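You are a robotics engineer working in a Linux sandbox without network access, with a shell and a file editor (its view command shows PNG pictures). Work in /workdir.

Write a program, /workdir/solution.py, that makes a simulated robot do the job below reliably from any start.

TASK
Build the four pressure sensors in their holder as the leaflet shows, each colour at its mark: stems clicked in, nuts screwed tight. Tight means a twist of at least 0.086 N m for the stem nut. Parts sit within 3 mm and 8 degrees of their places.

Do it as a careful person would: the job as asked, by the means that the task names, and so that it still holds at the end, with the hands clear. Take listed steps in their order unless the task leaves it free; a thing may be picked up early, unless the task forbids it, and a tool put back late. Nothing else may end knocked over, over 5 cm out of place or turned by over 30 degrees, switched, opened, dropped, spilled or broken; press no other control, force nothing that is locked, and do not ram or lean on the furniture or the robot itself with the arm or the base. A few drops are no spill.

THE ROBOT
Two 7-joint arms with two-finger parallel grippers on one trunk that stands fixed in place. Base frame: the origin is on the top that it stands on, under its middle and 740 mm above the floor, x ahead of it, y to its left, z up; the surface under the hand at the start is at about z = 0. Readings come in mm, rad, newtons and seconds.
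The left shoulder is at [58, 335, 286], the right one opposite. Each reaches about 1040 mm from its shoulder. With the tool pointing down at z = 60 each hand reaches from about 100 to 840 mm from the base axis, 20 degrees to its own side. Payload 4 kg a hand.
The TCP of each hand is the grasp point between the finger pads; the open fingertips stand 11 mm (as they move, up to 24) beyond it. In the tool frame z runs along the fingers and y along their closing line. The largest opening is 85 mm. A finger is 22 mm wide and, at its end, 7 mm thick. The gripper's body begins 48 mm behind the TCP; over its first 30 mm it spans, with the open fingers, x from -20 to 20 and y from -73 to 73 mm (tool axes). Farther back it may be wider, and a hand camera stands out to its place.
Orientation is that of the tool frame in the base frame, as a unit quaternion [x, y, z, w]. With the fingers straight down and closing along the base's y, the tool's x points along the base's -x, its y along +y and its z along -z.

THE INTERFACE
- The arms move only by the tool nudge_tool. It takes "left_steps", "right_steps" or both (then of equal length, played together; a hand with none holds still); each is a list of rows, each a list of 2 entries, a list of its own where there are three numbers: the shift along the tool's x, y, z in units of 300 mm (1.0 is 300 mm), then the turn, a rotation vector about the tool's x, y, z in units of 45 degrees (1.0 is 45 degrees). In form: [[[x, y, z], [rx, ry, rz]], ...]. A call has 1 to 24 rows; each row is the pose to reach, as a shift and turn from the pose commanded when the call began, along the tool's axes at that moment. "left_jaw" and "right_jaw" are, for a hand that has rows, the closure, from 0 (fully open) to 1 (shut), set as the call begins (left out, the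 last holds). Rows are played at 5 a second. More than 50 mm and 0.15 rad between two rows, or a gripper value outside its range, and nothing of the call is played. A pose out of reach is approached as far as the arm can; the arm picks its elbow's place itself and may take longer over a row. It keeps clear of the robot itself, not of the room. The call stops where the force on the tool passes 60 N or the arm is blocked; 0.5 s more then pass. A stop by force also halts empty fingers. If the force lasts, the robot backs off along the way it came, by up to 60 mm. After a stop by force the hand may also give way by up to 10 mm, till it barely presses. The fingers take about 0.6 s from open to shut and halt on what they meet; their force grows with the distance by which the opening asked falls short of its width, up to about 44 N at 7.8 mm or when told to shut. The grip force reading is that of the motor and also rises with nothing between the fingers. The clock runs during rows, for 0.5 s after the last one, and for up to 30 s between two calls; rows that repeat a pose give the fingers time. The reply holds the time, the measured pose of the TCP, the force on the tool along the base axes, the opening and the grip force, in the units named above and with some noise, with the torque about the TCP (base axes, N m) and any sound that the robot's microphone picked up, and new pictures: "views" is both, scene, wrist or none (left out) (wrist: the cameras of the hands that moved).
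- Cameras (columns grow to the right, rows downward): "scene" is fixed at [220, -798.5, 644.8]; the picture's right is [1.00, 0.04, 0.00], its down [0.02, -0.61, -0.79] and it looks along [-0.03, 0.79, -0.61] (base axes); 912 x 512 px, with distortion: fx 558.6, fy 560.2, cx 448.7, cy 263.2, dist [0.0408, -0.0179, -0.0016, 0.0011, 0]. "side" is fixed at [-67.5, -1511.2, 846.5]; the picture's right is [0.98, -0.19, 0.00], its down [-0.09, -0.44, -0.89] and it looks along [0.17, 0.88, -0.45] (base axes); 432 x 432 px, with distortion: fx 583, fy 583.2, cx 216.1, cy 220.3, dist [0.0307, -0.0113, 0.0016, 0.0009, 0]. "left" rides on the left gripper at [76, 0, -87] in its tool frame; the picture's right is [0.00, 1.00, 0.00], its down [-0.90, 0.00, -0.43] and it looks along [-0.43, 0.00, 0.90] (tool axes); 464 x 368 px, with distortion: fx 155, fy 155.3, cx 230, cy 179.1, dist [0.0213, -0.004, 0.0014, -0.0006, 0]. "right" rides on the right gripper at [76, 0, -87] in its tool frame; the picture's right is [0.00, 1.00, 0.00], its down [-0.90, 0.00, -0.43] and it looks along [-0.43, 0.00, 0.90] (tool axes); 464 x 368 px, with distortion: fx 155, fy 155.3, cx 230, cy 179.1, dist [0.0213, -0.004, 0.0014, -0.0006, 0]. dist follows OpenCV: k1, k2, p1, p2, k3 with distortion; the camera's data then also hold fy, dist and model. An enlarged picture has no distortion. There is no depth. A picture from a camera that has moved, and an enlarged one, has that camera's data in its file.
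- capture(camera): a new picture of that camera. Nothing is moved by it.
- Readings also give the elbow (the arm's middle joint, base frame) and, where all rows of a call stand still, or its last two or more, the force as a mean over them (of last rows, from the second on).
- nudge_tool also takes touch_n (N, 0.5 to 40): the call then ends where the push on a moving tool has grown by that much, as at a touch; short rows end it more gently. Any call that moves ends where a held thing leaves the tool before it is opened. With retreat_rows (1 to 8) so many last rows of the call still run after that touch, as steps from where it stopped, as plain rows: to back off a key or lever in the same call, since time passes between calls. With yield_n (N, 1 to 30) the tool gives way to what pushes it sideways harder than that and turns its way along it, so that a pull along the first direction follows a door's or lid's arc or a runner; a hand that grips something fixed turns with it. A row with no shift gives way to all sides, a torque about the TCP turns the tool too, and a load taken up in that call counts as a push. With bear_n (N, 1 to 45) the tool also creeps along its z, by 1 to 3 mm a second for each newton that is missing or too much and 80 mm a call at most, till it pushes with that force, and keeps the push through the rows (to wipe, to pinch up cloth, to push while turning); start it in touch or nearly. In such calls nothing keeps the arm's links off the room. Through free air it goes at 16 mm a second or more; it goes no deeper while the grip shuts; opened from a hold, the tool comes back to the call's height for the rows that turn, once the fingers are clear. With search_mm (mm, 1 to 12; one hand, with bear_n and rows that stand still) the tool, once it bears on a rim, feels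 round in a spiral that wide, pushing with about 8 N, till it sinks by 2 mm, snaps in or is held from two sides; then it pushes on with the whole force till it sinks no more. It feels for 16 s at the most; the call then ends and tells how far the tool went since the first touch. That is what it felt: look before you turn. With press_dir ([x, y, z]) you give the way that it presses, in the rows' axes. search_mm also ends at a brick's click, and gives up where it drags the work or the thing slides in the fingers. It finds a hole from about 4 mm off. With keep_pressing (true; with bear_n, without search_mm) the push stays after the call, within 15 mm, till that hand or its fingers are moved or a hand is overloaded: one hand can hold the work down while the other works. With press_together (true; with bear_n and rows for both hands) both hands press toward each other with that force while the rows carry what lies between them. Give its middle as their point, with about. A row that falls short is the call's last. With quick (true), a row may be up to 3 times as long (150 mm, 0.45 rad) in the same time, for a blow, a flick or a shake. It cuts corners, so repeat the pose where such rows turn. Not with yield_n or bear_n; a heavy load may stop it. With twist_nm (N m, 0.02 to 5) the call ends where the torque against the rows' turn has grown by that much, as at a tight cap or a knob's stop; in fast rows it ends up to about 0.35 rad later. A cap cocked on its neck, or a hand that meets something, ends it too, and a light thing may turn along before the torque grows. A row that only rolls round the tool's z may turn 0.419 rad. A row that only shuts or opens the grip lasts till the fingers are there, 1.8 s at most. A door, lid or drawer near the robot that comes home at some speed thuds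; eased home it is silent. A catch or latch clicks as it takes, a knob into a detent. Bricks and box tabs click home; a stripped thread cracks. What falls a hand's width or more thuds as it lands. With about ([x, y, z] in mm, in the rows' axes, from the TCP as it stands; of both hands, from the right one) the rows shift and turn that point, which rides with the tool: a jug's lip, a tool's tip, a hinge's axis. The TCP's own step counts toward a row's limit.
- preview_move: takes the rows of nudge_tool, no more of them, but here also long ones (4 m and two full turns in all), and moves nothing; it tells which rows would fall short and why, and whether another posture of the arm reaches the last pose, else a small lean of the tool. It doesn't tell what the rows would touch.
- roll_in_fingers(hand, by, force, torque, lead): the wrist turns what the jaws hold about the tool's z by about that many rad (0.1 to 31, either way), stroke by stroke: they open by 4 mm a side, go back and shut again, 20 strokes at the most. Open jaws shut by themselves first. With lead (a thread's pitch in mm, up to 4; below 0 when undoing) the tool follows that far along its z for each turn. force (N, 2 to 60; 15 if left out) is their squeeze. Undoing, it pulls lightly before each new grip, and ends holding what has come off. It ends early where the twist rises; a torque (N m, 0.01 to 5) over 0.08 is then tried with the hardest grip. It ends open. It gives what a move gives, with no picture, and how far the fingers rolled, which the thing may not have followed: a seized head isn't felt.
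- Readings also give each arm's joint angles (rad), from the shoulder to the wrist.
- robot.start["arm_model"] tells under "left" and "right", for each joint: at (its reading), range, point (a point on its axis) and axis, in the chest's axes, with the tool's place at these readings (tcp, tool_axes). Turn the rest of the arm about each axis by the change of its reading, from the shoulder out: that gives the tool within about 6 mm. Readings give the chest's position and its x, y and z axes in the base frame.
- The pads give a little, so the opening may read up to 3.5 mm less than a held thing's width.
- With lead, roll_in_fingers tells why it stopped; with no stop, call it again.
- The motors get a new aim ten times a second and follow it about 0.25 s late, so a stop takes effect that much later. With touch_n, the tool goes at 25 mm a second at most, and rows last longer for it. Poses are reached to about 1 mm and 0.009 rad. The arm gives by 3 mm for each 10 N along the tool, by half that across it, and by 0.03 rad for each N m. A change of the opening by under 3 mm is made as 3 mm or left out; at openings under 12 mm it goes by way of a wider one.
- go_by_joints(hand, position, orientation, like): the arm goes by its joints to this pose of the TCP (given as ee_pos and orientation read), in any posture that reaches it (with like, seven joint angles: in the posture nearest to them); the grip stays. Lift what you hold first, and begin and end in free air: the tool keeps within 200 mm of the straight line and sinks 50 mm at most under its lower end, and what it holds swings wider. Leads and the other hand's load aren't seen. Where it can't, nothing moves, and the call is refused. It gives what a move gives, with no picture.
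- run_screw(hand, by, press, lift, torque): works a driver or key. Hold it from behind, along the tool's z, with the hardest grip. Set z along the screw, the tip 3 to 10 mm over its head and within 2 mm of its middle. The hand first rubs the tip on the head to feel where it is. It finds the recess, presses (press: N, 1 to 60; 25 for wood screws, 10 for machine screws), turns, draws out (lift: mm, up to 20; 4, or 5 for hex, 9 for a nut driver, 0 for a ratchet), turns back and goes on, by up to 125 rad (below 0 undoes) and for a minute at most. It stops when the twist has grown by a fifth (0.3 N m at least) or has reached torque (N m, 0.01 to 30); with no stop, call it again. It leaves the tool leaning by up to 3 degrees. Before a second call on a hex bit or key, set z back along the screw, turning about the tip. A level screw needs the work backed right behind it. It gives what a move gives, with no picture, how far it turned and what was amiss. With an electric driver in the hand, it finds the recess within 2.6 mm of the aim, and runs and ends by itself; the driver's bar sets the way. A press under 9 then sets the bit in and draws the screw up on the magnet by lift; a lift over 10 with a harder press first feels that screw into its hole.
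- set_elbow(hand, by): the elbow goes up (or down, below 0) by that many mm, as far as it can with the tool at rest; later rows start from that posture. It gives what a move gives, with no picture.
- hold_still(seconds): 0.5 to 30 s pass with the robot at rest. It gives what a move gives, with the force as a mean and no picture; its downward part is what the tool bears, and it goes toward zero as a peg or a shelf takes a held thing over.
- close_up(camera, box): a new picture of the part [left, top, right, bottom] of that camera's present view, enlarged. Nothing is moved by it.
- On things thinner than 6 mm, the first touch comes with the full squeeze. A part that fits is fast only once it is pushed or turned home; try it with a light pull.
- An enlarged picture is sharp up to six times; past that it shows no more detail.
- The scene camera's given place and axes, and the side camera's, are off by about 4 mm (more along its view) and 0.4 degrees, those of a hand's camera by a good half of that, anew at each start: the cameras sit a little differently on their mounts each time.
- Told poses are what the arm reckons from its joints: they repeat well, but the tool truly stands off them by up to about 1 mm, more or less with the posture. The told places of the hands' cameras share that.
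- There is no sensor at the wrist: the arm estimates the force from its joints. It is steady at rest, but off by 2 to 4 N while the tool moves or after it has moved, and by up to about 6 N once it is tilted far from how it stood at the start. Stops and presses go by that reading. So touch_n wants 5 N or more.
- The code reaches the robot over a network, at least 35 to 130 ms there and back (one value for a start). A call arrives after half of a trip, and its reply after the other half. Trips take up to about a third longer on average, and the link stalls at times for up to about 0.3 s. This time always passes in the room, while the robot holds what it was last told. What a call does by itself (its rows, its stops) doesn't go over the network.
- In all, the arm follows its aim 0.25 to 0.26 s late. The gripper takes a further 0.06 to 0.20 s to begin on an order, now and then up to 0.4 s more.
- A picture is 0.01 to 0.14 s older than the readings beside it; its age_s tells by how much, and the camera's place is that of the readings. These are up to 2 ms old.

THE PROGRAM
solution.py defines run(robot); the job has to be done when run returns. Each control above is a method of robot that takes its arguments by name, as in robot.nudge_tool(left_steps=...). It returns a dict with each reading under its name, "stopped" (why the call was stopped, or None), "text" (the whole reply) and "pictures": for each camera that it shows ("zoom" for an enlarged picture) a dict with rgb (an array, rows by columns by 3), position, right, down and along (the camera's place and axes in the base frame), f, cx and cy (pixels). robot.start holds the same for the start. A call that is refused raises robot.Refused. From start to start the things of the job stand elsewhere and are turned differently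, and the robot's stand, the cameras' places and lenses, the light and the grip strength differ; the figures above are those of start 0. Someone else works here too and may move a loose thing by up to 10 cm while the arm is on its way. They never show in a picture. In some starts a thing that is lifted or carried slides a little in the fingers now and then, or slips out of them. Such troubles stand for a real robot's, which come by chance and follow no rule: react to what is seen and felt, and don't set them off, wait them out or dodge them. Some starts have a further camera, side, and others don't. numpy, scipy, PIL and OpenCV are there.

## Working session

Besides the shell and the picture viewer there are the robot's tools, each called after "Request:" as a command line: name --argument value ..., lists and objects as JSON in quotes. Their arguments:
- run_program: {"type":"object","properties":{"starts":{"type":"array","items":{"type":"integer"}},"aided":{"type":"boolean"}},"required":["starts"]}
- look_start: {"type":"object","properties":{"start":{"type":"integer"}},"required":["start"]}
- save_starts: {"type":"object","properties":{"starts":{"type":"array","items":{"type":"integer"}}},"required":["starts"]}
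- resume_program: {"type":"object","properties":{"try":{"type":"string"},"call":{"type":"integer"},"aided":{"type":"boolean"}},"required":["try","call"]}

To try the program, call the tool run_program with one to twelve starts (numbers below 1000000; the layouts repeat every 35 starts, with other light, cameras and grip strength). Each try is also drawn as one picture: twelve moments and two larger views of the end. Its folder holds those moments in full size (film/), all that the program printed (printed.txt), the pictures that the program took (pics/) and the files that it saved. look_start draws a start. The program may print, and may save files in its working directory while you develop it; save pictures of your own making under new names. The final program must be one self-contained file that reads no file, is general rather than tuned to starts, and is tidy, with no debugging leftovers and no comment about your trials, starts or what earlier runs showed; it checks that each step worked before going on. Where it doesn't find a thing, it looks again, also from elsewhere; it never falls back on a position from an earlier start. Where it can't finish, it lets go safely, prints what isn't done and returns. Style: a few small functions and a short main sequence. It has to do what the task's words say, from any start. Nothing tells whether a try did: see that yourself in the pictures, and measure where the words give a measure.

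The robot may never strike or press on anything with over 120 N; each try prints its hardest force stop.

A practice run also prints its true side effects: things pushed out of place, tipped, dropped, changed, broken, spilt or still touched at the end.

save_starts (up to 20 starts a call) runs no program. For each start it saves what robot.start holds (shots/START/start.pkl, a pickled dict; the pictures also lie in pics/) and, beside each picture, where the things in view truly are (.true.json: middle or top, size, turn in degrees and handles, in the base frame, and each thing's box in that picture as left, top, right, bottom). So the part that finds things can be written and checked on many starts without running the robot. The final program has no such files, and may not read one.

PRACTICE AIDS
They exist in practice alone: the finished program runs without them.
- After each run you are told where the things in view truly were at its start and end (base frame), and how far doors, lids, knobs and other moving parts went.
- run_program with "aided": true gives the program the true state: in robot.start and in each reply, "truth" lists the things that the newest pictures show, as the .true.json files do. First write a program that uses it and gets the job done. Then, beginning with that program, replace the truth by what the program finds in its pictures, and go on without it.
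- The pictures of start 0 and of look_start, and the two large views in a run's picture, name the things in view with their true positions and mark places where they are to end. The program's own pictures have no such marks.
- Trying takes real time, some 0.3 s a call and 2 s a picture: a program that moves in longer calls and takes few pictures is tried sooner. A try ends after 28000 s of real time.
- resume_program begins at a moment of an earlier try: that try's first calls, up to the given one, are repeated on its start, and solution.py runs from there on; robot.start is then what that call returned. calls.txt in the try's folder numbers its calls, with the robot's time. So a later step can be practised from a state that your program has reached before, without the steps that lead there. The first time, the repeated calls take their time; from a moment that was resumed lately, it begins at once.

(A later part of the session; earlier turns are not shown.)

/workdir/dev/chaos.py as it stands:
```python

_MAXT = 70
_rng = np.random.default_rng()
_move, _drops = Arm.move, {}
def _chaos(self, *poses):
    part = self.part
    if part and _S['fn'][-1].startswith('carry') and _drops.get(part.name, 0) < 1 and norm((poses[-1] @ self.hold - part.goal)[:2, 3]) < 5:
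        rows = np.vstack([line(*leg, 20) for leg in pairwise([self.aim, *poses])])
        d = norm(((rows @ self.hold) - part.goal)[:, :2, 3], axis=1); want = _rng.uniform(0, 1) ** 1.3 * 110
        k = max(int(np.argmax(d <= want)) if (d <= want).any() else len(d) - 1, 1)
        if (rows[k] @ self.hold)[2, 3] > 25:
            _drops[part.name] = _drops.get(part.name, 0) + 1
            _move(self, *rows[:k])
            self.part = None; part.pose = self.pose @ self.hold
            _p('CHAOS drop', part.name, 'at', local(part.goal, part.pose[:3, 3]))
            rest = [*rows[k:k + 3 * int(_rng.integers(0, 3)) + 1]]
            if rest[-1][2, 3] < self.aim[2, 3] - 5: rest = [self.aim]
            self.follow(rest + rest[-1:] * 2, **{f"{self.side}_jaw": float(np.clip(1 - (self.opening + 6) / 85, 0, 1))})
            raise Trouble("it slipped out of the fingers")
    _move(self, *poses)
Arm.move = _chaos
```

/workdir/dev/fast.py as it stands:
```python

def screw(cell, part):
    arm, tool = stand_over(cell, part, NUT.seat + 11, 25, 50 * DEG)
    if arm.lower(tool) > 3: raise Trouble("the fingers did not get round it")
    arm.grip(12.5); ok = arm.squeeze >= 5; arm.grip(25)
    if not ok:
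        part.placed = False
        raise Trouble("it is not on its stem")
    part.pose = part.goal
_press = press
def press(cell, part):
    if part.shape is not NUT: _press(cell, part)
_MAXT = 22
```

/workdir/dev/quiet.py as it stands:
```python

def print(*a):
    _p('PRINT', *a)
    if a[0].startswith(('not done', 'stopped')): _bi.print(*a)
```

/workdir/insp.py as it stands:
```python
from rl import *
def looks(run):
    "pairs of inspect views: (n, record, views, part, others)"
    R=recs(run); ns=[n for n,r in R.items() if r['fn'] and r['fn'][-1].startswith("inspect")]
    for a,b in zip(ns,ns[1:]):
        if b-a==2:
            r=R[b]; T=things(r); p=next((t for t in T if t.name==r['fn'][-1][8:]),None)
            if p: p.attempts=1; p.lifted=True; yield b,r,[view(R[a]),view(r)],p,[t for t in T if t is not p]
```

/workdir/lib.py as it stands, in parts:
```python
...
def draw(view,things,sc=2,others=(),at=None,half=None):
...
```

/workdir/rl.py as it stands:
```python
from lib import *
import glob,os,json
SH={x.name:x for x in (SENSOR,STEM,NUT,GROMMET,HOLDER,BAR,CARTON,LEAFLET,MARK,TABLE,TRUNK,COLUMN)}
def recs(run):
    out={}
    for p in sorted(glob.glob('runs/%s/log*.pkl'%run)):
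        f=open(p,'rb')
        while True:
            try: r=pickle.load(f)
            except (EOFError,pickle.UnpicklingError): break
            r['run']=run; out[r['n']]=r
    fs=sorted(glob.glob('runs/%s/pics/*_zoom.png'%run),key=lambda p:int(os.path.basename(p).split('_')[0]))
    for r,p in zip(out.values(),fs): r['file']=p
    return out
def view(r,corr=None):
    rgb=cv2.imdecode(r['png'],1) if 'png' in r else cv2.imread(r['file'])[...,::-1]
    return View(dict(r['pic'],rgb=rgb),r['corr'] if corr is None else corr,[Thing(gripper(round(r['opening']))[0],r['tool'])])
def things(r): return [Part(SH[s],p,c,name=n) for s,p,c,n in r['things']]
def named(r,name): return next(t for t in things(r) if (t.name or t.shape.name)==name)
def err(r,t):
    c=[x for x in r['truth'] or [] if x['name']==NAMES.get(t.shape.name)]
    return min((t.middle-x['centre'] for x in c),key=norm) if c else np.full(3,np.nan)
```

```bash
cd /workdir && ./lg 032_start50 0 60 170 | grep -v "set_e" | head -70; echo; ./lg 031_start35 378 392 170; echo; ./lg 031_start56 432 440 170; echo; ./lg 030_start69 408 416 170
```

```text
 2 0.0 > build_in yellow sensor
 2 0.0 > inspect yellow sensor
 4 198.4 . nudge r 8 [234.7 131. 120. ] F [2.1 1.9 0.8] Tz 0.00 o28.1 g0 
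 6 200.0 . nudge r 4 [300.5 93. 120.3] F [1.1 1.2 -1.8] Tz 0.04 o28.1 g0 
 7 200.0 < track red sensor 0.75 [379.7 175.9 16.5] ax[1. 0. 0.] 
 7 200.0 < track green sensor's grommet 0.11 [295.7 183.1 4.5] ax[0. 0. 1.] 
 7 200.0 < find_part yellow sensor 0.38,[286.4 188.9 -0. ] [286.4 188.9 8.5] ax[-0.11 0.99 0. ] cpu1.1
 7 200.0 likeness 0.54
 7 200.0 < settle yellow sensor [288.8 186. 9.3] [287.2 187.8 17.4] ax[-0.11 0.97 -0.24] 
 7 200.0 < inspect yellow sensor False cpu1.3
 7 200.0 > survey 
 9 205.8 . nudge r 18 [526.5 -336.6 366.8] F [1.3 4.7 -1. ] Tz -0.05 o28.1 g0 
 11 211.4 . nudge l 24 [455.1 264.4 350.4] F [-1.5 -0.3 -0.3] Tz -0.22 o85.2 g0 
 12 212.2 . nudge l 1 [455.1 263.4 350.4] F [-1.1 -0.4 -0.3] Tz -0.20 o85.2 g0 
 17 212.2 < survey 
 17 212.2 < find_part yellow sensor 0.58,[285.9 186.5 0. ] [285.9 186.5 8.5] ax[-0.03 1. 0. ] cpu2.5
 17 212.2 > inspect yellow sensor
 19 218.3 . nudge l 10 [389.4 236.1 119.5] F [0.3 0. 0.3] Tz -0.09 o85.2 g0 
 22 220.8 . nudge l 4 [335.6 289.5 120.3] F [-0.2 0. 0.2] Tz -0.16 o85.2 g0 
 23 220.8 < track green sensor's grommet 0.34 [298.2 179.8 4.5] ax[0. 0. 1.] 
 23 220.8 < find_part yellow sensor 0.42,[286.8 186.6 0. ] [286.8 186.6 8.5] ax[-0.07 1. 0. ] cpu1.1
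 23 220.8 likeness 0.60
 23 220.8 < settle yellow sensor [291.1 186. 10.2] [289.1 187.7 18.2] ax[-0.11 0.97 -0.23] 
 23 220.8 < inspect yellow sensor True cpu1.3
 23 220.8 > pick yellow sensor
 23 220.8 > reach_for yellow sensor
 25 228.9 . nudge l 24 [530.1 334.3 366.2] F [0.2 0.4 1. ] Tz -0.06 o85.2 g0 
 27 233.7 . nudge r 20 [284.3 179.2 81.8] F [0.1 1.7 0.6] Tz -0.22 o28.1 g0 
 28 235.1 . nudge r 3 {'right_jaw': 0.55} [284.3 179.1 81.8] F [0.2 1.6 0.8] Tz -0.22 o38.1 g0 
 28 235.1 < reach_for yellow sensor right,[14. 0. 31.4],26 cpu1.1
 28 235.1 tilt 18 q [1.28 0.89 -0.05 1.26 0.35 1.15 0.21]
 29 235.1 < track yellow sensor 0.99 [287.3 187.9 18.2] ax[0.11 -0.97 0.23] 
 30 236.5 . nudge r 3 [275.8 177.2 79.9] F [1. 2.7 -0.3] Tz -0.15 o38.1 g0 
 31 241.4 . nudge r 21 {'touch_n': 6} [283.7 179. 43.3] F [-0.3 3.3 0.4] Tz -0.13 o38.1 g0 
 32 243.0 . nudge r 3 {'right_jaw': 0.8} [283.7 179. 43.3] F [-0.3 3.3 0.4] Tz -0.13 o26.0 g29 
 32 243.0 < pick yellow sensor right cpu1.1
 32 243.0 > carry 
 34 247.6 . nudge r 19 [365.5 104.6 66.1] F [0.4 2.3 0.7] Tz -0.04 o26.0 g29 
 34 247.6 < carry [379.5 105.5 8. ],True 
 34 247.6 tilt 0 q [1.08 0.78 0.22 1.52 -0.2 0.85 -0.79]
 34 247.6 > insert 
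 35 248.8 . nudge r 3 [366. 105.4 52.1] F [0.5 3.6 -1.8] Tz 0.01 o26.0 g29 
 36 251.0 . nudge r 9 {'touch_n': 6} [365.8 105.4 41.5] F [0.4 1.3 0.2] Tz -0.15 o26.0 g29 TOUCH8
 37 252.3 . nudge r 4 {'touch_n': 6} [365.8 105.5 41.4] F [1.2 0.9 0.5] Tz -0.24 o26.0 g29 TOUCH3
 38 253.7 . nudge r 3 {'right_jaw': 0.56} [365.8 105.5 41.3] F [0.7 1.8 0.8] Tz -0.26 o36.7 g0 
 38 253.7 > press yellow sensor
 38 253.7 > stand_over yellow sensor
 40 255.7 . nudge r 6 [379.9 106. 108.9] F [1.3 1.3 -1.2] Tz -0.16 o36.7 g0 
 41 257.4 . nudge r 3 {'right_jaw': 1.0} [379.9 105.9 108.8] F [1.3 1.3 -1.1] Tz -0.16 o0.0 g29 
 42 257.4 < track yellow sensor 0.69 [378.7 106. 16.5] ax[1. 0. 0.] 
 43 258.9 . nudge r 4 [378.5 105.1 61.3] F [0.6 2.2 0.9] Tz -0.04 o0.0 g28 
 43 258.9 < stand_over yellow sensor right,[378.7 106. 49. ] 
 43 258.9 tilt 0 q [1.06 0.81 0.21 1.49 -0.2 0.87 -0.78]
 44 261.6 . nudge r 11 {'touch_n': 6} [378.8 106.3 48.7] F [-1.5 3.4 1.3] Tz 0.06 o0.0 g28 TOUCH10
 45 263.0 . nudge r 4 {'touch_n': 6} [378.9 106.3 48.7] F [-1.8 2.6 1.7] Tz 0.10 o0.0 g29 TOUCH4
 46 264.3 . nudge r 3 [379.3 106.8 73.9] F [-1.3 2.1 -1.8] Tz -0.05 o0.0 g29 
 46 264.3 > build_in green sensor
 46 264.3 > inspect green sensor
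 48 267.6 . nudge r 13 [386.7 183.1 120.5] F [0. 2.5 1.7] Tz -0.10 o0.0 g29 
 50 269.2 . nudge r 4 [452.9 145.5 119.8] F [0.2 1.5 0.3] Tz 0.02 o0.0 g29 
 51 269.2 < find_part green sensor 0.92,[457.2 231.8 0. ] [457.2 231.8 8.5] ax[-0.96 0.26 0. ] 
 51 269.2 likeness 0.85
 51 269.2 < settle green sensor [457.2 231.8 0. ] [457.2 231.8 8.5] ax[-0.96 0.26 0. ] 
 51 269.2 < inspect green sensor True 
 51 269.2 > pick green sensor
 51 269.2 > reach_for green sensor
 53 273.8 . nudge r 17 [529.9 -335.6 365.5] F [0.7 2.4 0.4] Tz -0.05 o0.0 g28 
 55 277.0 . nudge l 12 [457.1 231.9 69. ] F [-0.5 0.1 0.7] Tz -0.10 o85.2 g0 
 56 278.8 . nudge l 3 {'left_jaw': 0.55} [457.2 231.8 69.1] F [-0.5 0.1 0.6] Tz -0.11 o37.6 g0 
 56 278.8 < reach_for green sensor left,[0. 0. 31.4],26 

 378 610.3 . nudge l 4 [173.4 -168.8 119.9] F [0.5 -0.7 0.3] Tz 0.16 o0.0 g33 
 379 610.3 < find_part red sensor's grommet 0.86,[178. -83.2 0. ] [178. -83.2 4.5] ax[0. 0. 1.] 
 379 610.3 likeness 0.78
 379 610.3 < settle red sensor's grommet [178. -83.1 0. ] [178. -83.1 4.5] ax[0. 0. 1.] 
 379 610.3 < inspect red sensor's grommet True 
 379 610.3 > pick red sensor's grommet
 379 610.3 > reach_for red sensor's grommet
 381 613.4 . nudge l 7 [178.1 -83.5 64.1] F [0.6 -1.6 0.9] Tz 0.12 o0.0 g33 
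 382 615.0 . nudge l 3 {'left_jaw': 0.68} [178.1 -83.5 64.2] F [0.5 -1.6 1. ] Tz 0.12 o26.8 g0 
 382 615.0 < reach_for red sensor's grommet left,[0. 0. 25.8],17.80 
 382 615.0 tilt 0 q [1.23 0.63 -0.09 1.89 0.09 0.64 -2.34]
 383 615.0 < track red sensor's grommet 0.73 [178. -83.7 4.5] ax[0. 0. 1.] 
 384 616.3 . nudge l 3 [177.7 -83.9 63.9] F [-0.2 -0.5 -0.7] Tz 0.06 o26.8 g0 
 385 621.3 . nudge l 22 {'touch_n': 6} [178.7 -83.6 25.9] F [-0.6 -0.6 1.1] Tz 0.23 o26.8 g0 
 386 622.9 . nudge l 3 {'left_jaw': 0.82} [178.8 -83.7 26.1] F [-0.6 -1. 1.8] Tz 0.23 o14.0 g3 
 387 624.4 . nudge l 3 {'left_jaw': 0.73} [178.8 -83.7 26.1] F [-0.6 -0.8 1.1] Tz 0.21 o23.2 g0 
 387 624.4 TROUBLE the fingers did not get hold of it
 387 624.4 PRINT red sensor's grommet: the fingers did not get hold of it
 387 624.4 > build_in red sensor's grommet
 387 624.4 > inspect red sensor's grommet
 389 626.9 . nudge l 9 [93. -88.5 120. ] F [1.1 -1. 0.1] Tz 0.08 o23.2 g0 
 391 628.4 . nudge l 4 [130.6 -154.2 119. ] F [-0.4 0. 0.1] Tz 0.06 o23.2 g0 
 392 628.4 < find_part red sensor's grommet 0.90,[178.1 -83.1 0. ] [178.1 -83.1 4.5] ax[0. 0. 1.] 
 392 628.4 likeness 0.80
 392 628.4 < settle red sensor's grommet [177.9 -82.9 0. ] [177.9 -82.9 4.5] ax[0. 0. 1.] 
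 392 628.4 < inspect red sensor's grommet True 
 392 628.4 > pick red sensor's grommet
 392 628.4 > reach_for red sensor's grommet

 432 720.1 . nudge l 12 [128. 34.3 65.5] F [-1.3 1.9 -0.5] Tz 0.19 o0.0 g29 
 433 721.0 . set_e l 0 {'by': 300} [128.1 34.2 65.6] F [-1.4 1.7 -0.5] Tz 0.20 o0.0 g29 
 434 722.5 . nudge l 3 {'left_jaw': 0.68} [128.1 34.2 65.6] F [-1.8 0.7 -0.6] Tz 0.12 o28.1 g0 
 434 722.5 < reach_for red sensor's grommet left,[-2.7 0. 27.8],17.80 
 434 722.5 tilt 15 q [0.96 0.57 -0.29 2.12 -0.03 0.67 -0.69]
 435 722.5 < track red sensor's grommet 0.77 [125.1 36.6 4.5] ax[0. -0. 1.] 
 436 723.8 . nudge l 3 [127.9 35. 65.6] F [-1.3 0.3 -1.4] Tz 0.06 o28.1 g0 
 437 728.5 . nudge l 21 {'touch_n': 6} [128. 35.6 27.8] F [-0.6 -1.1 -1.1] Tz 0.06 o28.1 g0 
 438 730.1 . nudge l 3 {'left_jaw': 0.82} [128. 35.4 28.1] F [-0.8 -1.6 -0.2] Tz 0.04 o14.3 g4 
 439 731.4 . nudge l 3 {'left_jaw': 0.73} [128. 35.3 28.1] F [-0.9 -0.2 -1.3] Tz 0.11 o23.1 g0 
 439 731.4 TROUBLE the fingers did not get hold of it
 439 731.4 PRINT red sensor's grommet: the fingers did not get hold of it
 439 731.4 > build_in red sensor's grommet
 439 731.4 > inspect red sensor's grommet

 409 623.8 . nudge r 21 [185.5 54.9 63.8] F [-1.7 0.7 0.2] Tz 0.05 o17.9 g0 
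 410 625.1 . nudge r 3 {'right_jaw': 0.68} [185.4 54.8 63.7] F [-1.5 0.5 0.2] Tz 0.06 o26.9 g0 
 410 625.1 < reach_for yellow sensor's grommet right,[0. 0. 25.8],17.80 
 410 625.1 tilt 0 q [1.14 0.6 -0.16 1.97 0.15 0.59 -0.06]
 411 625.1 < track yellow sensor's grommet 0.84 [186. 54.9 4.5] ax[0. 0. 1.] 
 412 626.4 . nudge r 3 [185.8 55.8 63.8] F [-1.8 -3.1 0.6] Tz -0.04 o26.9 g0 
 413 631.4 . nudge r 22 {'touch_n': 6} [185.5 55. 25.6] F [0.4 -0.6 1.6] Tz 0.03 o26.9 g0 
 414 632.8 . nudge r 3 {'right_jaw': 0.82} [185.5 55.1 25.8] F [0.3 -0.4 2.1] Tz 0.03 o14.1 g4 
 415 634.1 . nudge r 3 {'right_jaw': 0.73} [185.5 55.1 25.8] F [0.2 -0.4 1.6] Tz 0.02 o22.7 g0 
 415 634.1 TROUBLE the fingers did not get hold of it
 415 634.1 PRINT yellow sensor's grommet: the fingers did not get hold of it
 415 634.1 > build_in yellow sensor's grommet
 415 634.1 > inspect yellow sensor's grommet
```

```bash
cd /workdir && cp -r src old/src_c10 && ./mk dev/fast.py dev/quiet.py dev/chaos.py
```

```text
stopped: smoke not done: everything calls 11 sim 0 real 0 cpu 1 {} 1629 solution.py
```

Request:
run_program --starts '[1,6,12,25,31,33]' --aided true

```text
start 1: the program ran to its end; ended at 1868 s after 1091 calls; force stops 0; side effects: none; picture: runs/033_start1/film.png
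truly, at the start (base frame, mm): wheel sensor middle [363.0, 218.0, 9.0], turned 131.0 degrees; rubber grommet middle [228.0, -122.0, 5.0], turned 26.0 degrees; wheel sensor middle [268.0, 245.0, 9.0], turned 28.0 degrees; rubber grommet middle [512.0, 46.0, 5.0], turned -162.0 degrees; wheel sensor middle [450.0, 118.0, 9.0], turned 22.0 degrees; rubber grommet middle [138.0, 33.0, 5.0], turned 92.0 degrees; wheel sensor middle [439.0, 252.0, 9.0], turned 10.0 degrees; rubber grommet middle [457.0, -305.0, 5.0], turned 141.0 degrees; sensor stem middle [406.0, -354.0, 6.0], turned 171.0 degrees; stem nut middle [149.0, -185.0, 11.0], turned 101.0 degrees; sensor stem middle [345.0, -417.0, 6.0], turned -92.0 degrees; stem nut middle [272.0, -309.0, 11.0], turned -137.0 degrees; sensor stem middle [468.0, -233.0, 6.0], turned -30.0 degrees; stem nut middle [366.0, -479.0, 11.0], turned 168.0 degrees; sensor stem middle [454.0, -264.0, 6.0], turned 177.0 degrees; stem nut middle [200.0, -171.0, 11.0], turned 19.0 degrees
truly, at the end (base frame, mm): wheel sensor middle [380.0, 125.0, 17.0], turned 90.0 degrees; rubber grommet middle [379.0, 54.0, 33.0], turned -8.0 degrees; wheel sensor middle [379.0, 55.0, 17.0], turned -90.0 degrees; rubber grommet middle [380.0, -85.0, 33.0], turned -76.0 degrees; wheel sensor middle [380.0, -16.0, 17.0], turned 90.0 degrees; rubber grommet middle [381.0, 124.0, 33.0], turned -15.0 degrees; wheel sensor middle [380.0, -85.0, 17.0], turned -90.0 degrees; rubber grommet middle [380.0, -16.0, 33.0], turned -170.0 degrees; sensor stem middle [380.0, 125.0, 43.0], turned 173.0 degrees; stem nut middle [380.0, 125.0, 54.0], turned 44.0 degrees; sensor stem middle [379.0, 55.0, 43.0], turned 160.0 degrees; stem nut middle [379.0,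 55.0, 54.0], turned 31.0 degrees; sensor stem middle [380.0, -16.0, 43.0], turned -29.0 degrees; stem nut middle [380.0, -16.0, 54.0], turned 90.0 degrees; sensor stem middle [380.0, -85.0, 43.0], turned -134.0 degrees; stem nut middle [380.0, -85.0, 54.0], turned -45.0 degrees
not done: nothing
calls 1091 sim 1868 real 1511 cpu 136 {'find_part': 58, 'inspect': 56, 'reach_for': 32, 'pick': 34, 'build_in': 103}

start 6: the program ran to its end; ended at 2655 s after 1491 calls; force stops 0; side effects: none; picture: runs/033_start6/film.png
truly, at the start (base frame, mm): wheel sensor middle [248.0, 260.0, 9.0], turned 99.0 degrees; rubber grommet middle [206.0, -72.0, 5.0], turned -78.0 degrees; wheel sensor middle [155.0, 422.0, 9.0], turned -94.0 degrees; rubber grommet middle [136.0, 106.0, 5.0], turned 140.0 degrees; wheel sensor middle [228.0, 324.0, 9.0], turned -68.0 degrees; rubber grommet middle [60.0, -81.0, 5.0], turned 98.0 degrees; wheel sensor middle [336.0, 443.0, 9.0], turned -12.0 degrees; rubber grommet middle [72.0, 202.0, 5.0], turned 144.0 degrees; sensor stem middle [305.0, -281.0, 34.0], turned -119.0 degrees; stem nut middle [90.0, -132.0, 11.0], turned 42.0 degrees; sensor stem middle [221.0, -307.0, 6.0], turned -107.0 degrees; stem nut middle [154.0, -167.0, 11.0], turned -126.0 degrees; sensor stem middle [322.0, -188.0, 6.0], turned -40.0 degrees; stem nut middle [136.0, -313.0, 11.0], turned 12.0 degrees; sensor stem middle [225.0, -227.0, 6.0], turned 11.0 degrees; stem nut middle [160.0, -5.0, 11.0], turned -31.0 degrees
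truly, at the end (base frame, mm): wheel sensor middle [280.0, 175.0, 17.0], turned 90.0 degrees; rubber grommet middle [246.0, -24.0, 24.0], turned -98.0 degrees; wheel sensor middle [280.0, 105.0, 17.0], turned 91.0 degrees; rubber grommet middle [280.0, 34.0, 33.0], turned 70.0 degrees; wheel sensor middle [280.0, 35.0, 17.0], turned -90.0 degrees; rubber grommet middle [280.0, 175.0, 33.0], turned 150.0 degrees; wheel sensor middle [225.0, -21.0, 22.0], turned 171.0 degrees; rubber grommet middle [279.0, 105.0, 33.0], turned -28.0 degrees; sensor stem middle [280.0, 175.0, 43.0], turned 132.0 degrees; stem nut middle [280.0, 175.0, 54.0], turned 121.0 degrees; sensor stem middle [280.0, 105.0, 43.0], turned 60.0 degrees; stem nut middle [280.0, 105.0, 54.0], turned 168.0 degrees; sensor stem middle [280.0, 35.0, 43.0], turned -104.0 degrees; stem nut middle [280.0, 35.0, 54.0], turned 94.0 degrees; sensor stem middle [251.0, -25.0, 24.0], turned 85.0 degrees; stem nut middle [261.0, -27.0, 25.0], turned -116.0 degrees
not done: blue sensor's nut
calls 1491 sim 2655 real 2371 cpu 346 {'find_part': 60, 'settle': 15, 'inspect': 72, 'reach_for': 196, 'pick': 198, 'carry': 36, 'build_in': 327}

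start 12: the program ran to its end; ended at 2510 s after 1523 calls; force stops 0; side effects: none; picture: runs/033_start12/film.png
truly, at the start (base frame, mm): wheel sensor middle [316.0, 201.0, 9.0], turned -29.0 degrees; rubber grommet middle [187.0, -11.0, 5.0], turned 48.0 degrees; wheel sensor middle [209.0, 271.0, 9.0], turned -130.0 degrees; rubber grommet middle [419.0, 211.0, 5.0], turned -20.0 degrees; wheel sensor middle [456.0, 114.0, 9.0], turned 44.0 degrees; rubber grommet middle [284.0, -349.0, 5.0], turned -171.0 degrees; wheel sensor middle [386.0, 310.0, 9.0], turned -75.0 degrees; rubber grommet middle [247.0, -213.0, 5.0], turned 67.0 degrees; sensor stem middle [413.0, -326.0, 34.0], turned -87.0 degrees; stem nut middle [163.0, -201.0, 11.0], turned 11.0 degrees; sensor stem middle [362.0, -458.0, 6.0], turned -46.0 degrees; stem nut middle [175.0, -307.0, 11.0], turned -138.0 degrees; sensor stem middle [450.0, -243.0, 6.0], turned -53.0 degrees; stem nut middle [299.0, -303.0, 11.0], turned -110.0 degrees; sensor stem middle [411.0, -276.0, 34.0], turned -87.0 degrees; stem nut middle [304.0, -136.0, 11.0], turned 2.0 degrees
truly, at the end (base frame, mm): wheel sensor middle [379.0, 74.0, 17.0], turned 90.0 degrees; rubber grommet middle [379.0, 74.0, 33.0], turned 15.0 degrees; wheel sensor middle [380.0, 4.0, 17.0], turned 90.0 degrees; rubber grommet middle [381.0, -136.0, 33.0], turned 119.0 degrees; wheel sensor middle [381.0, -66.0, 17.0], turned -90.0 degrees; rubber grommet middle [381.0, -66.0, 33.0], turned -45.0 degrees; wheel sensor middle [380.0, -136.0, 17.0], turned -90.0 degrees; rubber grommet middle [381.0, 4.0, 33.0], turned -65.0 degrees; sensor stem middle [379.0, 74.0, 43.0], turned -105.0 degrees;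 stem nut middle [379.0, 74.0, 54.0], turned 149.0 degrees; sensor stem middle [380.0, 4.0, 43.0], turned 165.0 degrees; stem nut middle [380.0, 4.0, 54.0], turned 60.0 degrees; sensor stem middle [381.0, -66.0, 43.0], turned 133.0 degrees; stem nut middle [381.0, -66.0, 54.0], turned -31.0 degrees; sensor stem middle [380.0, -136.0, 43.0], turned 58.0 degrees; stem nut middle [380.0, -136.0, 54.0], turned 93.0 degrees
not done: nothing
calls 1523 sim 2510 real 2207 cpu 328 {'find_part': 198, 'settle': 16, 'inspect': 150, 'reach_for': 68, 'pick': 69, 'carry': 18, 'build_in': 302}

start 25: the program ran to its end; ended at 2097 s after 1208 calls; force stops 0; side effects: none; picture: runs/033_start25/film.png
truly, at the start (base frame, mm): wheel sensor middle [193.0, -39.0, 9.0], turned 28.0 degrees; rubber grommet middle [345.0, 145.0, 5.0], turned -136.0 degrees; wheel sensor middle [168.0, 120.0, 9.0], turned -178.0 degrees; rubber grommet middle [311.0, 75.0, 5.0], turned 78.0 degrees; wheel sensor middle [419.0, 157.0, 9.0], turned 90.0 degrees; rubber grommet middle [70.0, -29.0, 5.0], turned -90.0 degrees; wheel sensor middle [183.0, 198.0, 9.0], turned -98.0 degrees; rubber grommet middle [91.0, -222.0, 5.0], turned 147.0 degrees; sensor stem middle [342.0, -491.0, 6.0], turned -48.0 degrees; stem nut middle [201.0, -337.0, 11.0], turned -12.0 degrees; sensor stem middle [262.0, -565.0, 6.0], turned -52.0 degrees; stem nut middle [162.0, -419.0, 11.0], turned -103.0 degrees; sensor stem middle [242.0, -282.0, 14.0], turned -175.0 degrees; stem nut middle [194.0, -486.0, 11.0], turned 1.0 degrees; sensor stem middle [290.0, -438.0, 34.0], turned -81.0 degrees; stem nut middle [142.0, -293.0, 11.0], turned 137.0 degrees
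truly, at the end (base frame, mm): wheel sensor middle [280.0, -25.0, 17.0], turned 90.0 degrees; rubber grommet middle [281.0, -235.0, 33.0], turned 130.0 degrees; wheel sensor middle [279.0, -96.0, 17.0], turned 90.0 degrees; rubber grommet middle [281.0, -166.0, 33.0], turned -180.0 degrees; wheel sensor middle [280.0, -166.0, 17.0], turned 90.0 degrees; rubber grommet middle [280.0, -25.0, 33.0], turned -133.0 degrees; wheel sensor middle [280.0, -235.0, 17.0], turned -90.0 degrees; rubber grommet middle [279.0, -96.0, 33.0], turned 165.0 degrees; sensor stem middle [280.0, -25.0, 43.0], turned 15.0 degrees; stem nut middle [280.0, -25.0, 54.0], turned -1.0 degrees; sensor stem middle [279.0, -96.0, 43.0], turned 90.0 degrees; stem nut middle [279.0, -96.0, 54.0], turned -105.0 degrees; sensor stem middle [280.0, -166.0, 43.0], turned 143.0 degrees; stem nut middle [280.0, -166.0, 54.0], turned -63.0 degrees; sensor stem middle [280.0, -235.0, 43.0], turned 151.0 degrees; stem nut middle [280.0, -235.0, 54.0], turned 135.0 degrees
not done: nothing
calls 1208 sim 2097 real 1829 cpu 237 {'find_part': 80, 'inspect': 78, 'reach_for': 88, 'pick': 89, 'carry': 27, 'build_in': 211}

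start 31: the program ran to its end; ended at 2633 s after 1506 calls; force stops 0; side effects: none; picture: runs/033_start31/film.png
truly, at the start (base frame, mm): wheel sensor middle [152.0, -2.0, 9.0], turned 145.0 degrees; rubber grommet middle [126.0, -147.0, 5.0], turned -124.0 degrees; wheel sensor middle [225.0, 223.0, 9.0], turned 160.0 degrees; rubber grommet middle [120.0, -282.0, 5.0], turned 28.0 degrees; wheel sensor middle [374.0, 65.0, 9.0], turned 112.0 degrees; rubber grommet middle [379.0, 128.0, 5.0], turned 14.0 degrees; wheel sensor middle [197.0, 76.0, 9.0], turned 135.0 degrees; rubber grommet middle [87.0, 54.0, 5.0], turned 87.0 degrees; sensor stem middle [367.0, -438.0, 6.0], turned -31.0 degrees; stem nut middle [163.0, -290.0, 11.0], turned -63.0 degrees; sensor stem middle [352.0, -576.0, 6.0], turned -97.0 degrees; stem nut middle [175.0, -415.0, 11.0], turned -116.0 degrees; sensor stem middle [228.0, -382.0, 6.0], turned -30.0 degrees; stem nut middle [158.0, -484.0, 11.0], turned -146.0 degrees; sensor stem middle [390.0, -393.0, 6.0], turned 22.0 degrees; stem nut middle [87.0, -204.0, 11.0], turned -76.0 degrees
truly, at the end (base frame, mm): wheel sensor middle [279.0, -25.0, 17.0], turned 90.0 degrees; rubber grommet middle [279.0, -164.0, 33.0], turned -87.0 degrees; wheel sensor middle [280.0, -95.0, 17.0], turned -89.0 degrees; rubber grommet middle [280.0, -95.0, 33.0], turned 2.0 degrees; wheel sensor middle [279.0, -165.0, 17.0], turned 90.0 degrees; rubber grommet middle [279.0, -235.0, 33.0], turned 123.0 degrees; wheel sensor middle [279.0, -234.0, 17.0], turned 90.0 degrees; rubber grommet middle [279.0, -26.0, 33.0], turned -77.0 degrees; sensor stem middle [279.0, -25.0, 43.0], turned -121.0 degrees;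 stem nut middle [279.0, -25.0, 54.0], turned 164.0 degrees; sensor stem middle [280.0, -95.0, 43.0], turned -33.0 degrees; stem nut middle [280.0, -95.0, 54.0], turned -31.0 degrees; sensor stem middle [279.0, -165.0, 43.0], turned 39.0 degrees; stem nut middle [279.0, -165.0, 54.0], turned -119.0 degrees; sensor stem middle [279.0, -234.0, 43.0], turned 60.0 degrees; stem nut middle [279.0, -234.0, 54.0], turned 104.0 degrees
not done: nothing
calls 1506 sim 2633 real 2353 cpu 272 {'find_part': 129, 'inspect': 78, 'reach_for': 66, 'pick': 67, 'carry': 37, 'build_in': 238}

start 33: the program ran to its end; ended at 2208 s after 1286 calls; force stops 0; side effects: none; picture: runs/033_start33/film.png
truly, at the start (base frame, mm): wheel sensor middle [426.0, -72.0, 9.0], turned 23.0 degrees; rubber grommet middle [533.0, -96.0, 5.0], turned -77.0 degrees; wheel sensor middle [302.0, -208.0, 9.0], turned 29.0 degrees; rubber grommet middle [411.0, 95.0, 5.0], turned 110.0 degrees; wheel sensor middle [310.0, -2.0, 9.0], turned -89.0 degrees; rubber grommet middle [485.0, -46.0, 5.0], turned 92.0 degrees; wheel sensor middle [265.0, -60.0, 9.0], turned -92.0 degrees; rubber grommet middle [559.0, 137.0, 5.0], turned -159.0 degrees; sensor stem middle [845.0, 20.0, 34.0], turned 0.0 degrees; stem nut middle [636.0, -126.0, 11.0], turned -86.0 degrees; sensor stem middle [929.0, 63.0, 6.0], turned 86.0 degrees; stem nut middle [825.0, -182.0, 11.0], turned -117.0 degrees; sensor stem middle [732.0, 66.0, 6.0], turned 94.0 degrees; stem nut middle [870.0, -91.0, 11.0], turned -16.0 degrees; sensor stem middle [796.0, 74.0, 6.0], turned 74.0 degrees; stem nut middle [685.0, -91.0, 11.0], turned 52.0 degrees
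truly, at the end (base frame, mm): wheel sensor middle [425.0, 30.0, 17.0], turned 0.0 degrees; rubber grommet middle [566.0, 31.0, 33.0], turned -134.0 degrees; wheel sensor middle [495.0, 31.0, 17.0], turned 0.0 degrees; rubber grommet middle [426.0, 30.0, 33.0], turned 52.0 degrees; wheel sensor middle [565.0, 31.0, 17.0], turned -180.0 degrees; rubber grommet middle [494.0, 31.0, 33.0], turned 59.0 degrees; wheel sensor middle [636.0, 30.0, 17.0], turned 0.0 degrees; rubber grommet middle [636.0, 31.0, 33.0], turned 3.0 degrees; sensor stem middle [425.0, 30.0, 43.0], turned 6.0 degrees; stem nut middle [425.0, 30.0, 54.0], turned 0.0 degrees; sensor stem middle [495.0, 31.0, 43.0], turned -61.0 degrees; stem nut middle [495.0, 31.0, 54.0], turned 119.0 degrees; sensor stem middle [565.0, 31.0, 43.0], turned 78.0 degrees; stem nut middle [565.0, 31.0, 54.0], turned 173.0 degrees; sensor stem middle [636.0, 30.0, 43.0], turned -135.0 degrees; stem nut middle [636.0, 30.0, 54.0], turned 60.0 degrees
not done: nothing
calls 1286 sim 2208 real 2116 cpu 445 {'find_part': 326, 'inspect': 158, 'reach_for': 58, 'pick': 59, 'carry': 19, 'build_in': 392}
```

```bash
cd /workdir; grep -n "CHAOS drop blue sensor's nut" runs/033_start6/log.txt; n=$(grep "CHAOS drop blue sensor's nut" runs/033_start6/log.txt | awk '{print $1}'); ./lg 033_start6 $n $((n+42)) 170 | grep -v set_e; for r in runs/033_*; do echo $r; grep "> build_in" $r/log.txt | sed 's/.*build_in //' | sort | uniq -c | awk '$1>3' | tr '\n' ';' | tr -s ' '; echo; done
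```

```text
1779:1319 2432.5     CHAOS drop blue sensor's nut at [-30.7   8.6  40.8]
1319 2432.5 . nudge l 12 [248.6 -27.7 107.7] F [-1. 0.2 0.7] Tz -0.01 o14.8 g27 
1319 2432.5 CHAOS drop blue sensor's nut at [-30.7 8.6 40.8]
1320 2434.1 . nudge l 5 {'left_jaw': 0.76} [279.2 -35.9 119.9] F [-0.4 1.1 1.5] Tz 0.03 o20.7 g0 
1320 2434.1 TROUBLE it slipped out of the fingers
1320 2434.1 PRINT blue sensor's nut: it slipped out of the fingers
1320 2434.1 > build_in blue sensor's nut
1320 2434.1 > inspect blue sensor's nut
1322 2436.7 . nudge l 9 [254.9 38.1 119.7] F [-1. -0.4 3. ] Tz -0.09 o20.7 g0 
1324 2438.2 . nudge l 4 [188.9 -0.2 120.2] F [0.4 0.8 1.4] Tz 0.09 o20.7 g0 
1325 2438.2 < track green sensor 0.65 [278.3 34.7 16.5] ax[1. 0.01 0. ] ERR[-1.7 -0.3 -0.5] 
1325 2438.2 < track blue sensor 0.67 [279.5 -36. 16.5] ax[1. -0. 0.] ERR[-1.5 -0. -0.5] 
1325 2438.2 < find_part blue sensor's nut 0.35,[234.2 -49.2 8. ] [234.2 -49.2 18.5] ax[0. 0. 1.] ERR[-46.8 -13.2 -35.5] 
1325 2438.2 likeness 0.32
1325 2438.2 < settle blue sensor's nut [234.9 -49.2 8. ] [234.9 -49.2 18.5] ax[0. 0. 1.] ERR[-46.1 -13.2 -35.5] cpu1.2
1325 2438.2 < inspect blue sensor's nut False cpu2.0
1325 2438.2 > survey 
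1327 2444.5 . nudge l 17 [533.5 334.4 364.9] F [-1.2 1.7 0.4] Tz -0.07 o20.7 g0 
1329 2450.0 . nudge r 24 [414.7 -72. 350.6] F [-0.5 1. -1.1] Tz 0.03 o28.1 g0 
1330 2451.2 . nudge r 3 [414.8 -72.5 349.4] F [0.2 1.1 -0.8] Tz 0.07 o28.1 g0 
1336 2453.8 < survey 
1336 2453.8 < find_part blue sensor's nut 0.48,[233.4 -52.1 8. ] [233.4 -52.1 18.5] ax[0. 0. 1.] ERR[-47.6 -16.1 -35.5] 
1336 2453.8 > survey 
1338 2458.3 . nudge r 11 [316.3 173.5 350.8] F [-2.3 -0.7 -0.3] Tz -0.26 o28.1 g0 
1345 2464.4 . nudge r 23 [534.4 -333.1 366.2] F [-0.5 1.1 1.4] Tz -0.33 o28.1 g0 
1348 2470.7 . nudge l 21 [450.6 397.5 350.5] F [-0.8 -0.5 1.5] Tz -0.09 o20.7 g0 
1355 2476.3 . nudge l 21 [533.1 334.7 366. ] F [0.5 1.1 2. ] Tz -0.07 o20.7 g0 
1357 2481.8 . nudge r 24 [311.6 55.1 352.9] F [0.5 1.6 0.4] Tz -0.30 o28.1 g0 
1358 2484.7 . nudge r 11 [164.1 112.8 350.9] F [-0.6 0.1 -0.1] Tz -0.12 o28.1 g0 
runs/033_start1
 4 red sensor's stem; 5 yellow sensor's nut;
runs/033_start12
 5 blue sensor's stem; 4 green sensor's nut; 4 green sensor's stem; 4 red sensor;
runs/033_start25
 4 blue sensor's grommet; 4 red sensor's stem; 4 yellow sensor's nut; 4 yellow sensor's stem;
runs/033_start31
 4 blue sensor's nut; 5 blue sensor's stem; 4 green sensor's stem; 5 red sensor's nut; 4 yellow sensor's nut; 5 yellow sensor's stem;
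runs/033_start33
 4 yellow sensor's grommet; 6 yellow sensor's stem;
runs/033_start6
 14 blue sensor's nut; 6 blue sensor's stem; 9 green sensor's stem; 4 yellow sensor's nut; 5 yellow sensor's stem;
```

```bash
cd /workdir && ./lg 033_start6 1385 1445 170 | grep -v set_e; cat > tmp/a.py <<'E'
from insp import *
ims=[]
for n,r,views,p,others in looks('033_start6'):
    if n>=1325: print(n); ims+= [draw(v,[],1) for v in views]
ims=ims[:2]+ims[-2:]
cv2.imwrite('tmp/m.png',np.vstack([np.hstack(ims[:2]),np.hstack(ims[2:])]))
E
python3 - < tmp/a.py
```

```text
1389 2508.2 < survey 
1389 2508.2 < find_part blue sensor's nut 0.53,[275.8 -40.9 24. ] [275.8 -40.9 34.5] ax[0. 0. 1.] ERR[-5.2 -4.9 -19.5] cpu1.0
1389 2508.2 > inspect blue sensor's nut
1391 2512.9 . nudge l 11 [379.5 62.3 119.7] F [1.3 -0.1 2.4] Tz -0.06 o20.7 g0 
1394 2515.9 . nudge l 4 [313.8 101.8 119.2] F [1.1 0.1 1.5] Tz -0.07 o20.7 g0 
1395 2515.9 < track blue sensor 0.67 [280.7 -36.2 16.5] ax[1. -0. 0.] ERR[-0.3 -0.2 -0.5] 
1395 2515.9 < find_part blue sensor's nut 0.39,[268. -47.9 15. ] [268. -47.9 25.5] ax[0. 0. 1.] ERR[-13. -11.9 -28.5] 
1395 2515.9 likeness 0.63
1395 2515.9 < settle blue sensor's nut [281.4 -34.3 59.7] [281. -35.7 49.3] ax[-0.03 -0.13 -0.99] ERR[0. 0.3 -4.7] cpu2.1
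1395 2515.9 < inspect blue sensor's nut True cpu3.1
1395 2515.9 > pick blue sensor's nut
1395 2515.9 > reach_for blue sensor's nut
1397 2526.3 . nudge l 24 [522. 323. 359.] F [-0.7 -0.1 0.9] Tz -0.10 o20.7 g0 
1398 2527.7 . nudge l 4 [532.9 334.9 366.1] F [-0.1 0.7 2.1] Tz 0.03 o20.7 g0 
1401 2534.3 . nudge r 24 [305.2 -55.8 106.6] F [0.5 1.3 0.3] Tz 0.32 o28.1 g0 
1402 2535.8 . nudge r 4 [294.5 -45.5 94.9] F [-1.2 1.1 -0.6] Tz 0.21 o28.1 g0 
1404 2538.4 . nudge r 3 {'right_jaw': 0.72} [294.7 -45.4 95. ] F [0.2 2.4 -1. ] Tz 0.39 o24.0 g0 
1404 2538.4 < reach_for blue sensor's nut right,[0. 16.8 3.7],17.09 cpu1.7
1404 2538.4 tilt 42 q [0.29 0.76 -0.16 1.85 -0.56 1.06 2.39]
1405 2538.4 < track blue sensor's nut 0.73 [281.2 -36.9 49.3] ax[-0.05 -0.13 -0.99] ERR[0.2 -0.9 -4.7] 
1406 2539.8 . nudge r 3 [296.6 -45.2 94.3] F [-1.9 2.9 -1.5] Tz 0.44 o24.0 g0 
1407 2544.6 . nudge r 21 {'touch_n': 6} [293.1 -47.7 57.1] F [-1. 2.1 0.8] Tz 0.22 o24.0 g0 
1408 2546.2 . nudge r 3 {'right_jaw': 0.9} [293.8 -46.8 57.8] F [0.3 4.5 1.4] Tz 0.10 o17.7 g30 
1408 2546.2 < pick blue sensor's nut right cpu1.7
1408 2546.2 > carry 
1410 2553.1 . nudge r 24 [503.7 -160.6 150. ] F [-2.4 1.1 -1.8] Tz 0.10 o17.2 g30 
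1411 2555.9 . nudge r 11 [545.4 -183.5 45.1] F [-1.5 0.8 -1. ] Tz 0.12 o17.2 g29 
1412 2557.3 < carry [549.1 -185.2 9.2],False cpu1.3
1412 2557.3 tilt 40 q [0.2 1.2 0.33 0.94 -0.62 1.71 -0.36]
1413 2560.0 . nudge r 24 {'touch_n': 6} [546.4 -183.7 30.1] F [-1. 2.1 1.2] Tz 0.33 o16.8 g29 TOUCH11
1414 2561.3 . nudge r 17 {'touch_n': 6} [545.1 -183.4 30. ] F [-1.8 3. -0.7] Tz 0.36 o16.8 g30 TOUCH3
1415 2562.8 . nudge r 3 {'right_jaw': 0.67} [545.1 -183.3 30. ] F [-1.5 3. -1.3] Tz 0.36 o28.1 g0 
1415 2562.8 > build_in blue sensor's nut
1415 2562.8 > inspect blue sensor's nut
1417 2565.3 . nudge r 9 [515.7 -122.3 120.3] F [0. 1.4 -0.8] Tz 0.15 o28.1 g0 
1420 2568.1 . nudge r 4 [477.6 -187.7 120.5] F [-0.3 -0.1 2.1] Tz -0.08 o28.1 g0 
1421 2568.1 < find_part blue sensor's nut 0.70,[534.3 -178.2 9.2] [543.6 -183. 8.3] ax[0.88 -0.46 -0.09] ERR[-1.4 -1. -0.7] 
1421 2568.1 likeness 0.64
1421 2568.1 < settle blue sensor's nut [552. -187.7 9.2] [543. -182.4 8.3] ax[-0.86 0.51 -0.09] ERR[-2. -0.4 -0.7] 
1421 2568.1 < inspect blue sensor's nut True 
1421 2568.1 > pick blue sensor's nut
1421 2568.1 > reach_for blue sensor's nut
1423 2574.7 . nudge r 24 [534.3 -207.3 75.4] F [1.5 -0.4 0.6] Tz -0.30 o28.1 g0 
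1424 2576.6 . nudge r 6 [532.6 -176.8 65.8] F [-1.2 2. 0.4] Tz -0.45 o28.1 g0 
1425 2577.8 . nudge r 3 {'right_jaw': 0.68} [532.6 -176.6 65.9] F [-1.1 2.1 0.4] Tz -0.46 o28.1 g0 
1425 2577.8 < reach_for blue sensor's nut right,[0. -20.4 20.3],17.09 
1425 2577.8 tilt 35 q [0.77 0.71 0.17 2.01 1.22 0.49 0.83]
1426 2577.8 < track blue sensor's nut 0.39 [541.9 -183.3 8.3] ax[-0.87 0.49 -0.09] ERR[-3.1 -1.3 -0.7] 
1427 2579.1 . nudge r 3 [532.2 -178. 65.9] F [0.7 2.8 -1.7] Tz -0.61 o28.1 g0 
1428 2584.2 . nudge r 22 {'touch_n': 6} [532. -177.9 28.2] F [0.4 2.5 0.6] Tz -0.55 o28.1 g0 
1429 2585.6 . nudge r 3 {'right_jaw': 0.9} [532.1 -177.9 28.4] F [1.2 2.3 0.9] Tz -0.58 o16.8 g27 
1429 2585.6 < pick blue sensor's nut right 
1429 2585.6 > carry 
1431 2591.2 . nudge r 24 [298.9 -46.4 110.7] F [-1.6 2.8 -1.1] Tz 0.36 o16.8 g28 
1432 2592.4 . nudge r 3 [298.7 -47. 109.7] F [-1. 2.1 -0.7] Tz 0.32 o16.8 g27 
1433 2594.1 < carry [280.7 -36.2 37. ],True 
1433 2594.1 tilt 60 q [0.15 0.95 -0.25 1.69 -0.56 1.32 2.62]
1433 2594.1 > insert 
1434 2594.1 < track blue sensor 0.02 [280.7 -36.2 16.5] ax[1. -0. 0.] ERR[0.7 -71.2 -0.5] 
1435 2595.4 . nudge r 3 [299.1 -46.6 95.4] F [-0.5 1.2 -2.3] Tz 0.46 o16.8 g28 
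1436 2600.7 . nudge r 23 {'touch_n': 6} [299. -47.4 53.7] F [-0.6 2.3 -0.5] Tz 0.48 o16.8 g28 
1437 2602.1 . nudge r 3 {'right_jaw': 0.67} [299. -47.4 53.7] F [-0.3 1.9 0.4] Tz 0.46 o28.1 g0 
1437 2602.1 > stand_over blue sensor's nut
1439 2607.7 . nudge r 24 [506.7 -300.5 332. ] F [-0.8 1.4 0.4] Tz 0.05 o28.1 g0 
1440 2609.5 . nudge r 6 [534.2 -333.8 366.1] F [-0.6 1.9 -0.1] Tz -0.22 o28.1 g0 
1443 2615.0 . nudge l 17 [280.6 -36.1 108.2] F [0.8 0.7 0.7] Tz -0.09 o20.7 g0 
1444 2616.4 . nudge l 3 {'left_jaw': 0.71} [280.6 -36. 108.1] F [0.7 0.8 0.7] Tz -0.07 o24.8 g0 
1445 2616.4 < track blue sensor 0.02 [280.7 -36.2 16.5] ax[1. -0. 0.] ERR[55.7 -15.2 -5.5] 
1445 2616.4 TROUBLE the sensor is not to be seen in its place
1445 2616.4 PRINT blue sensor's nut: the sensor is not to be seen in its place
1445 2616.4 > build_in blue sensor's nut
1445 2616.4 > stand_over blue sensor's nut
1325
1395
1421
```

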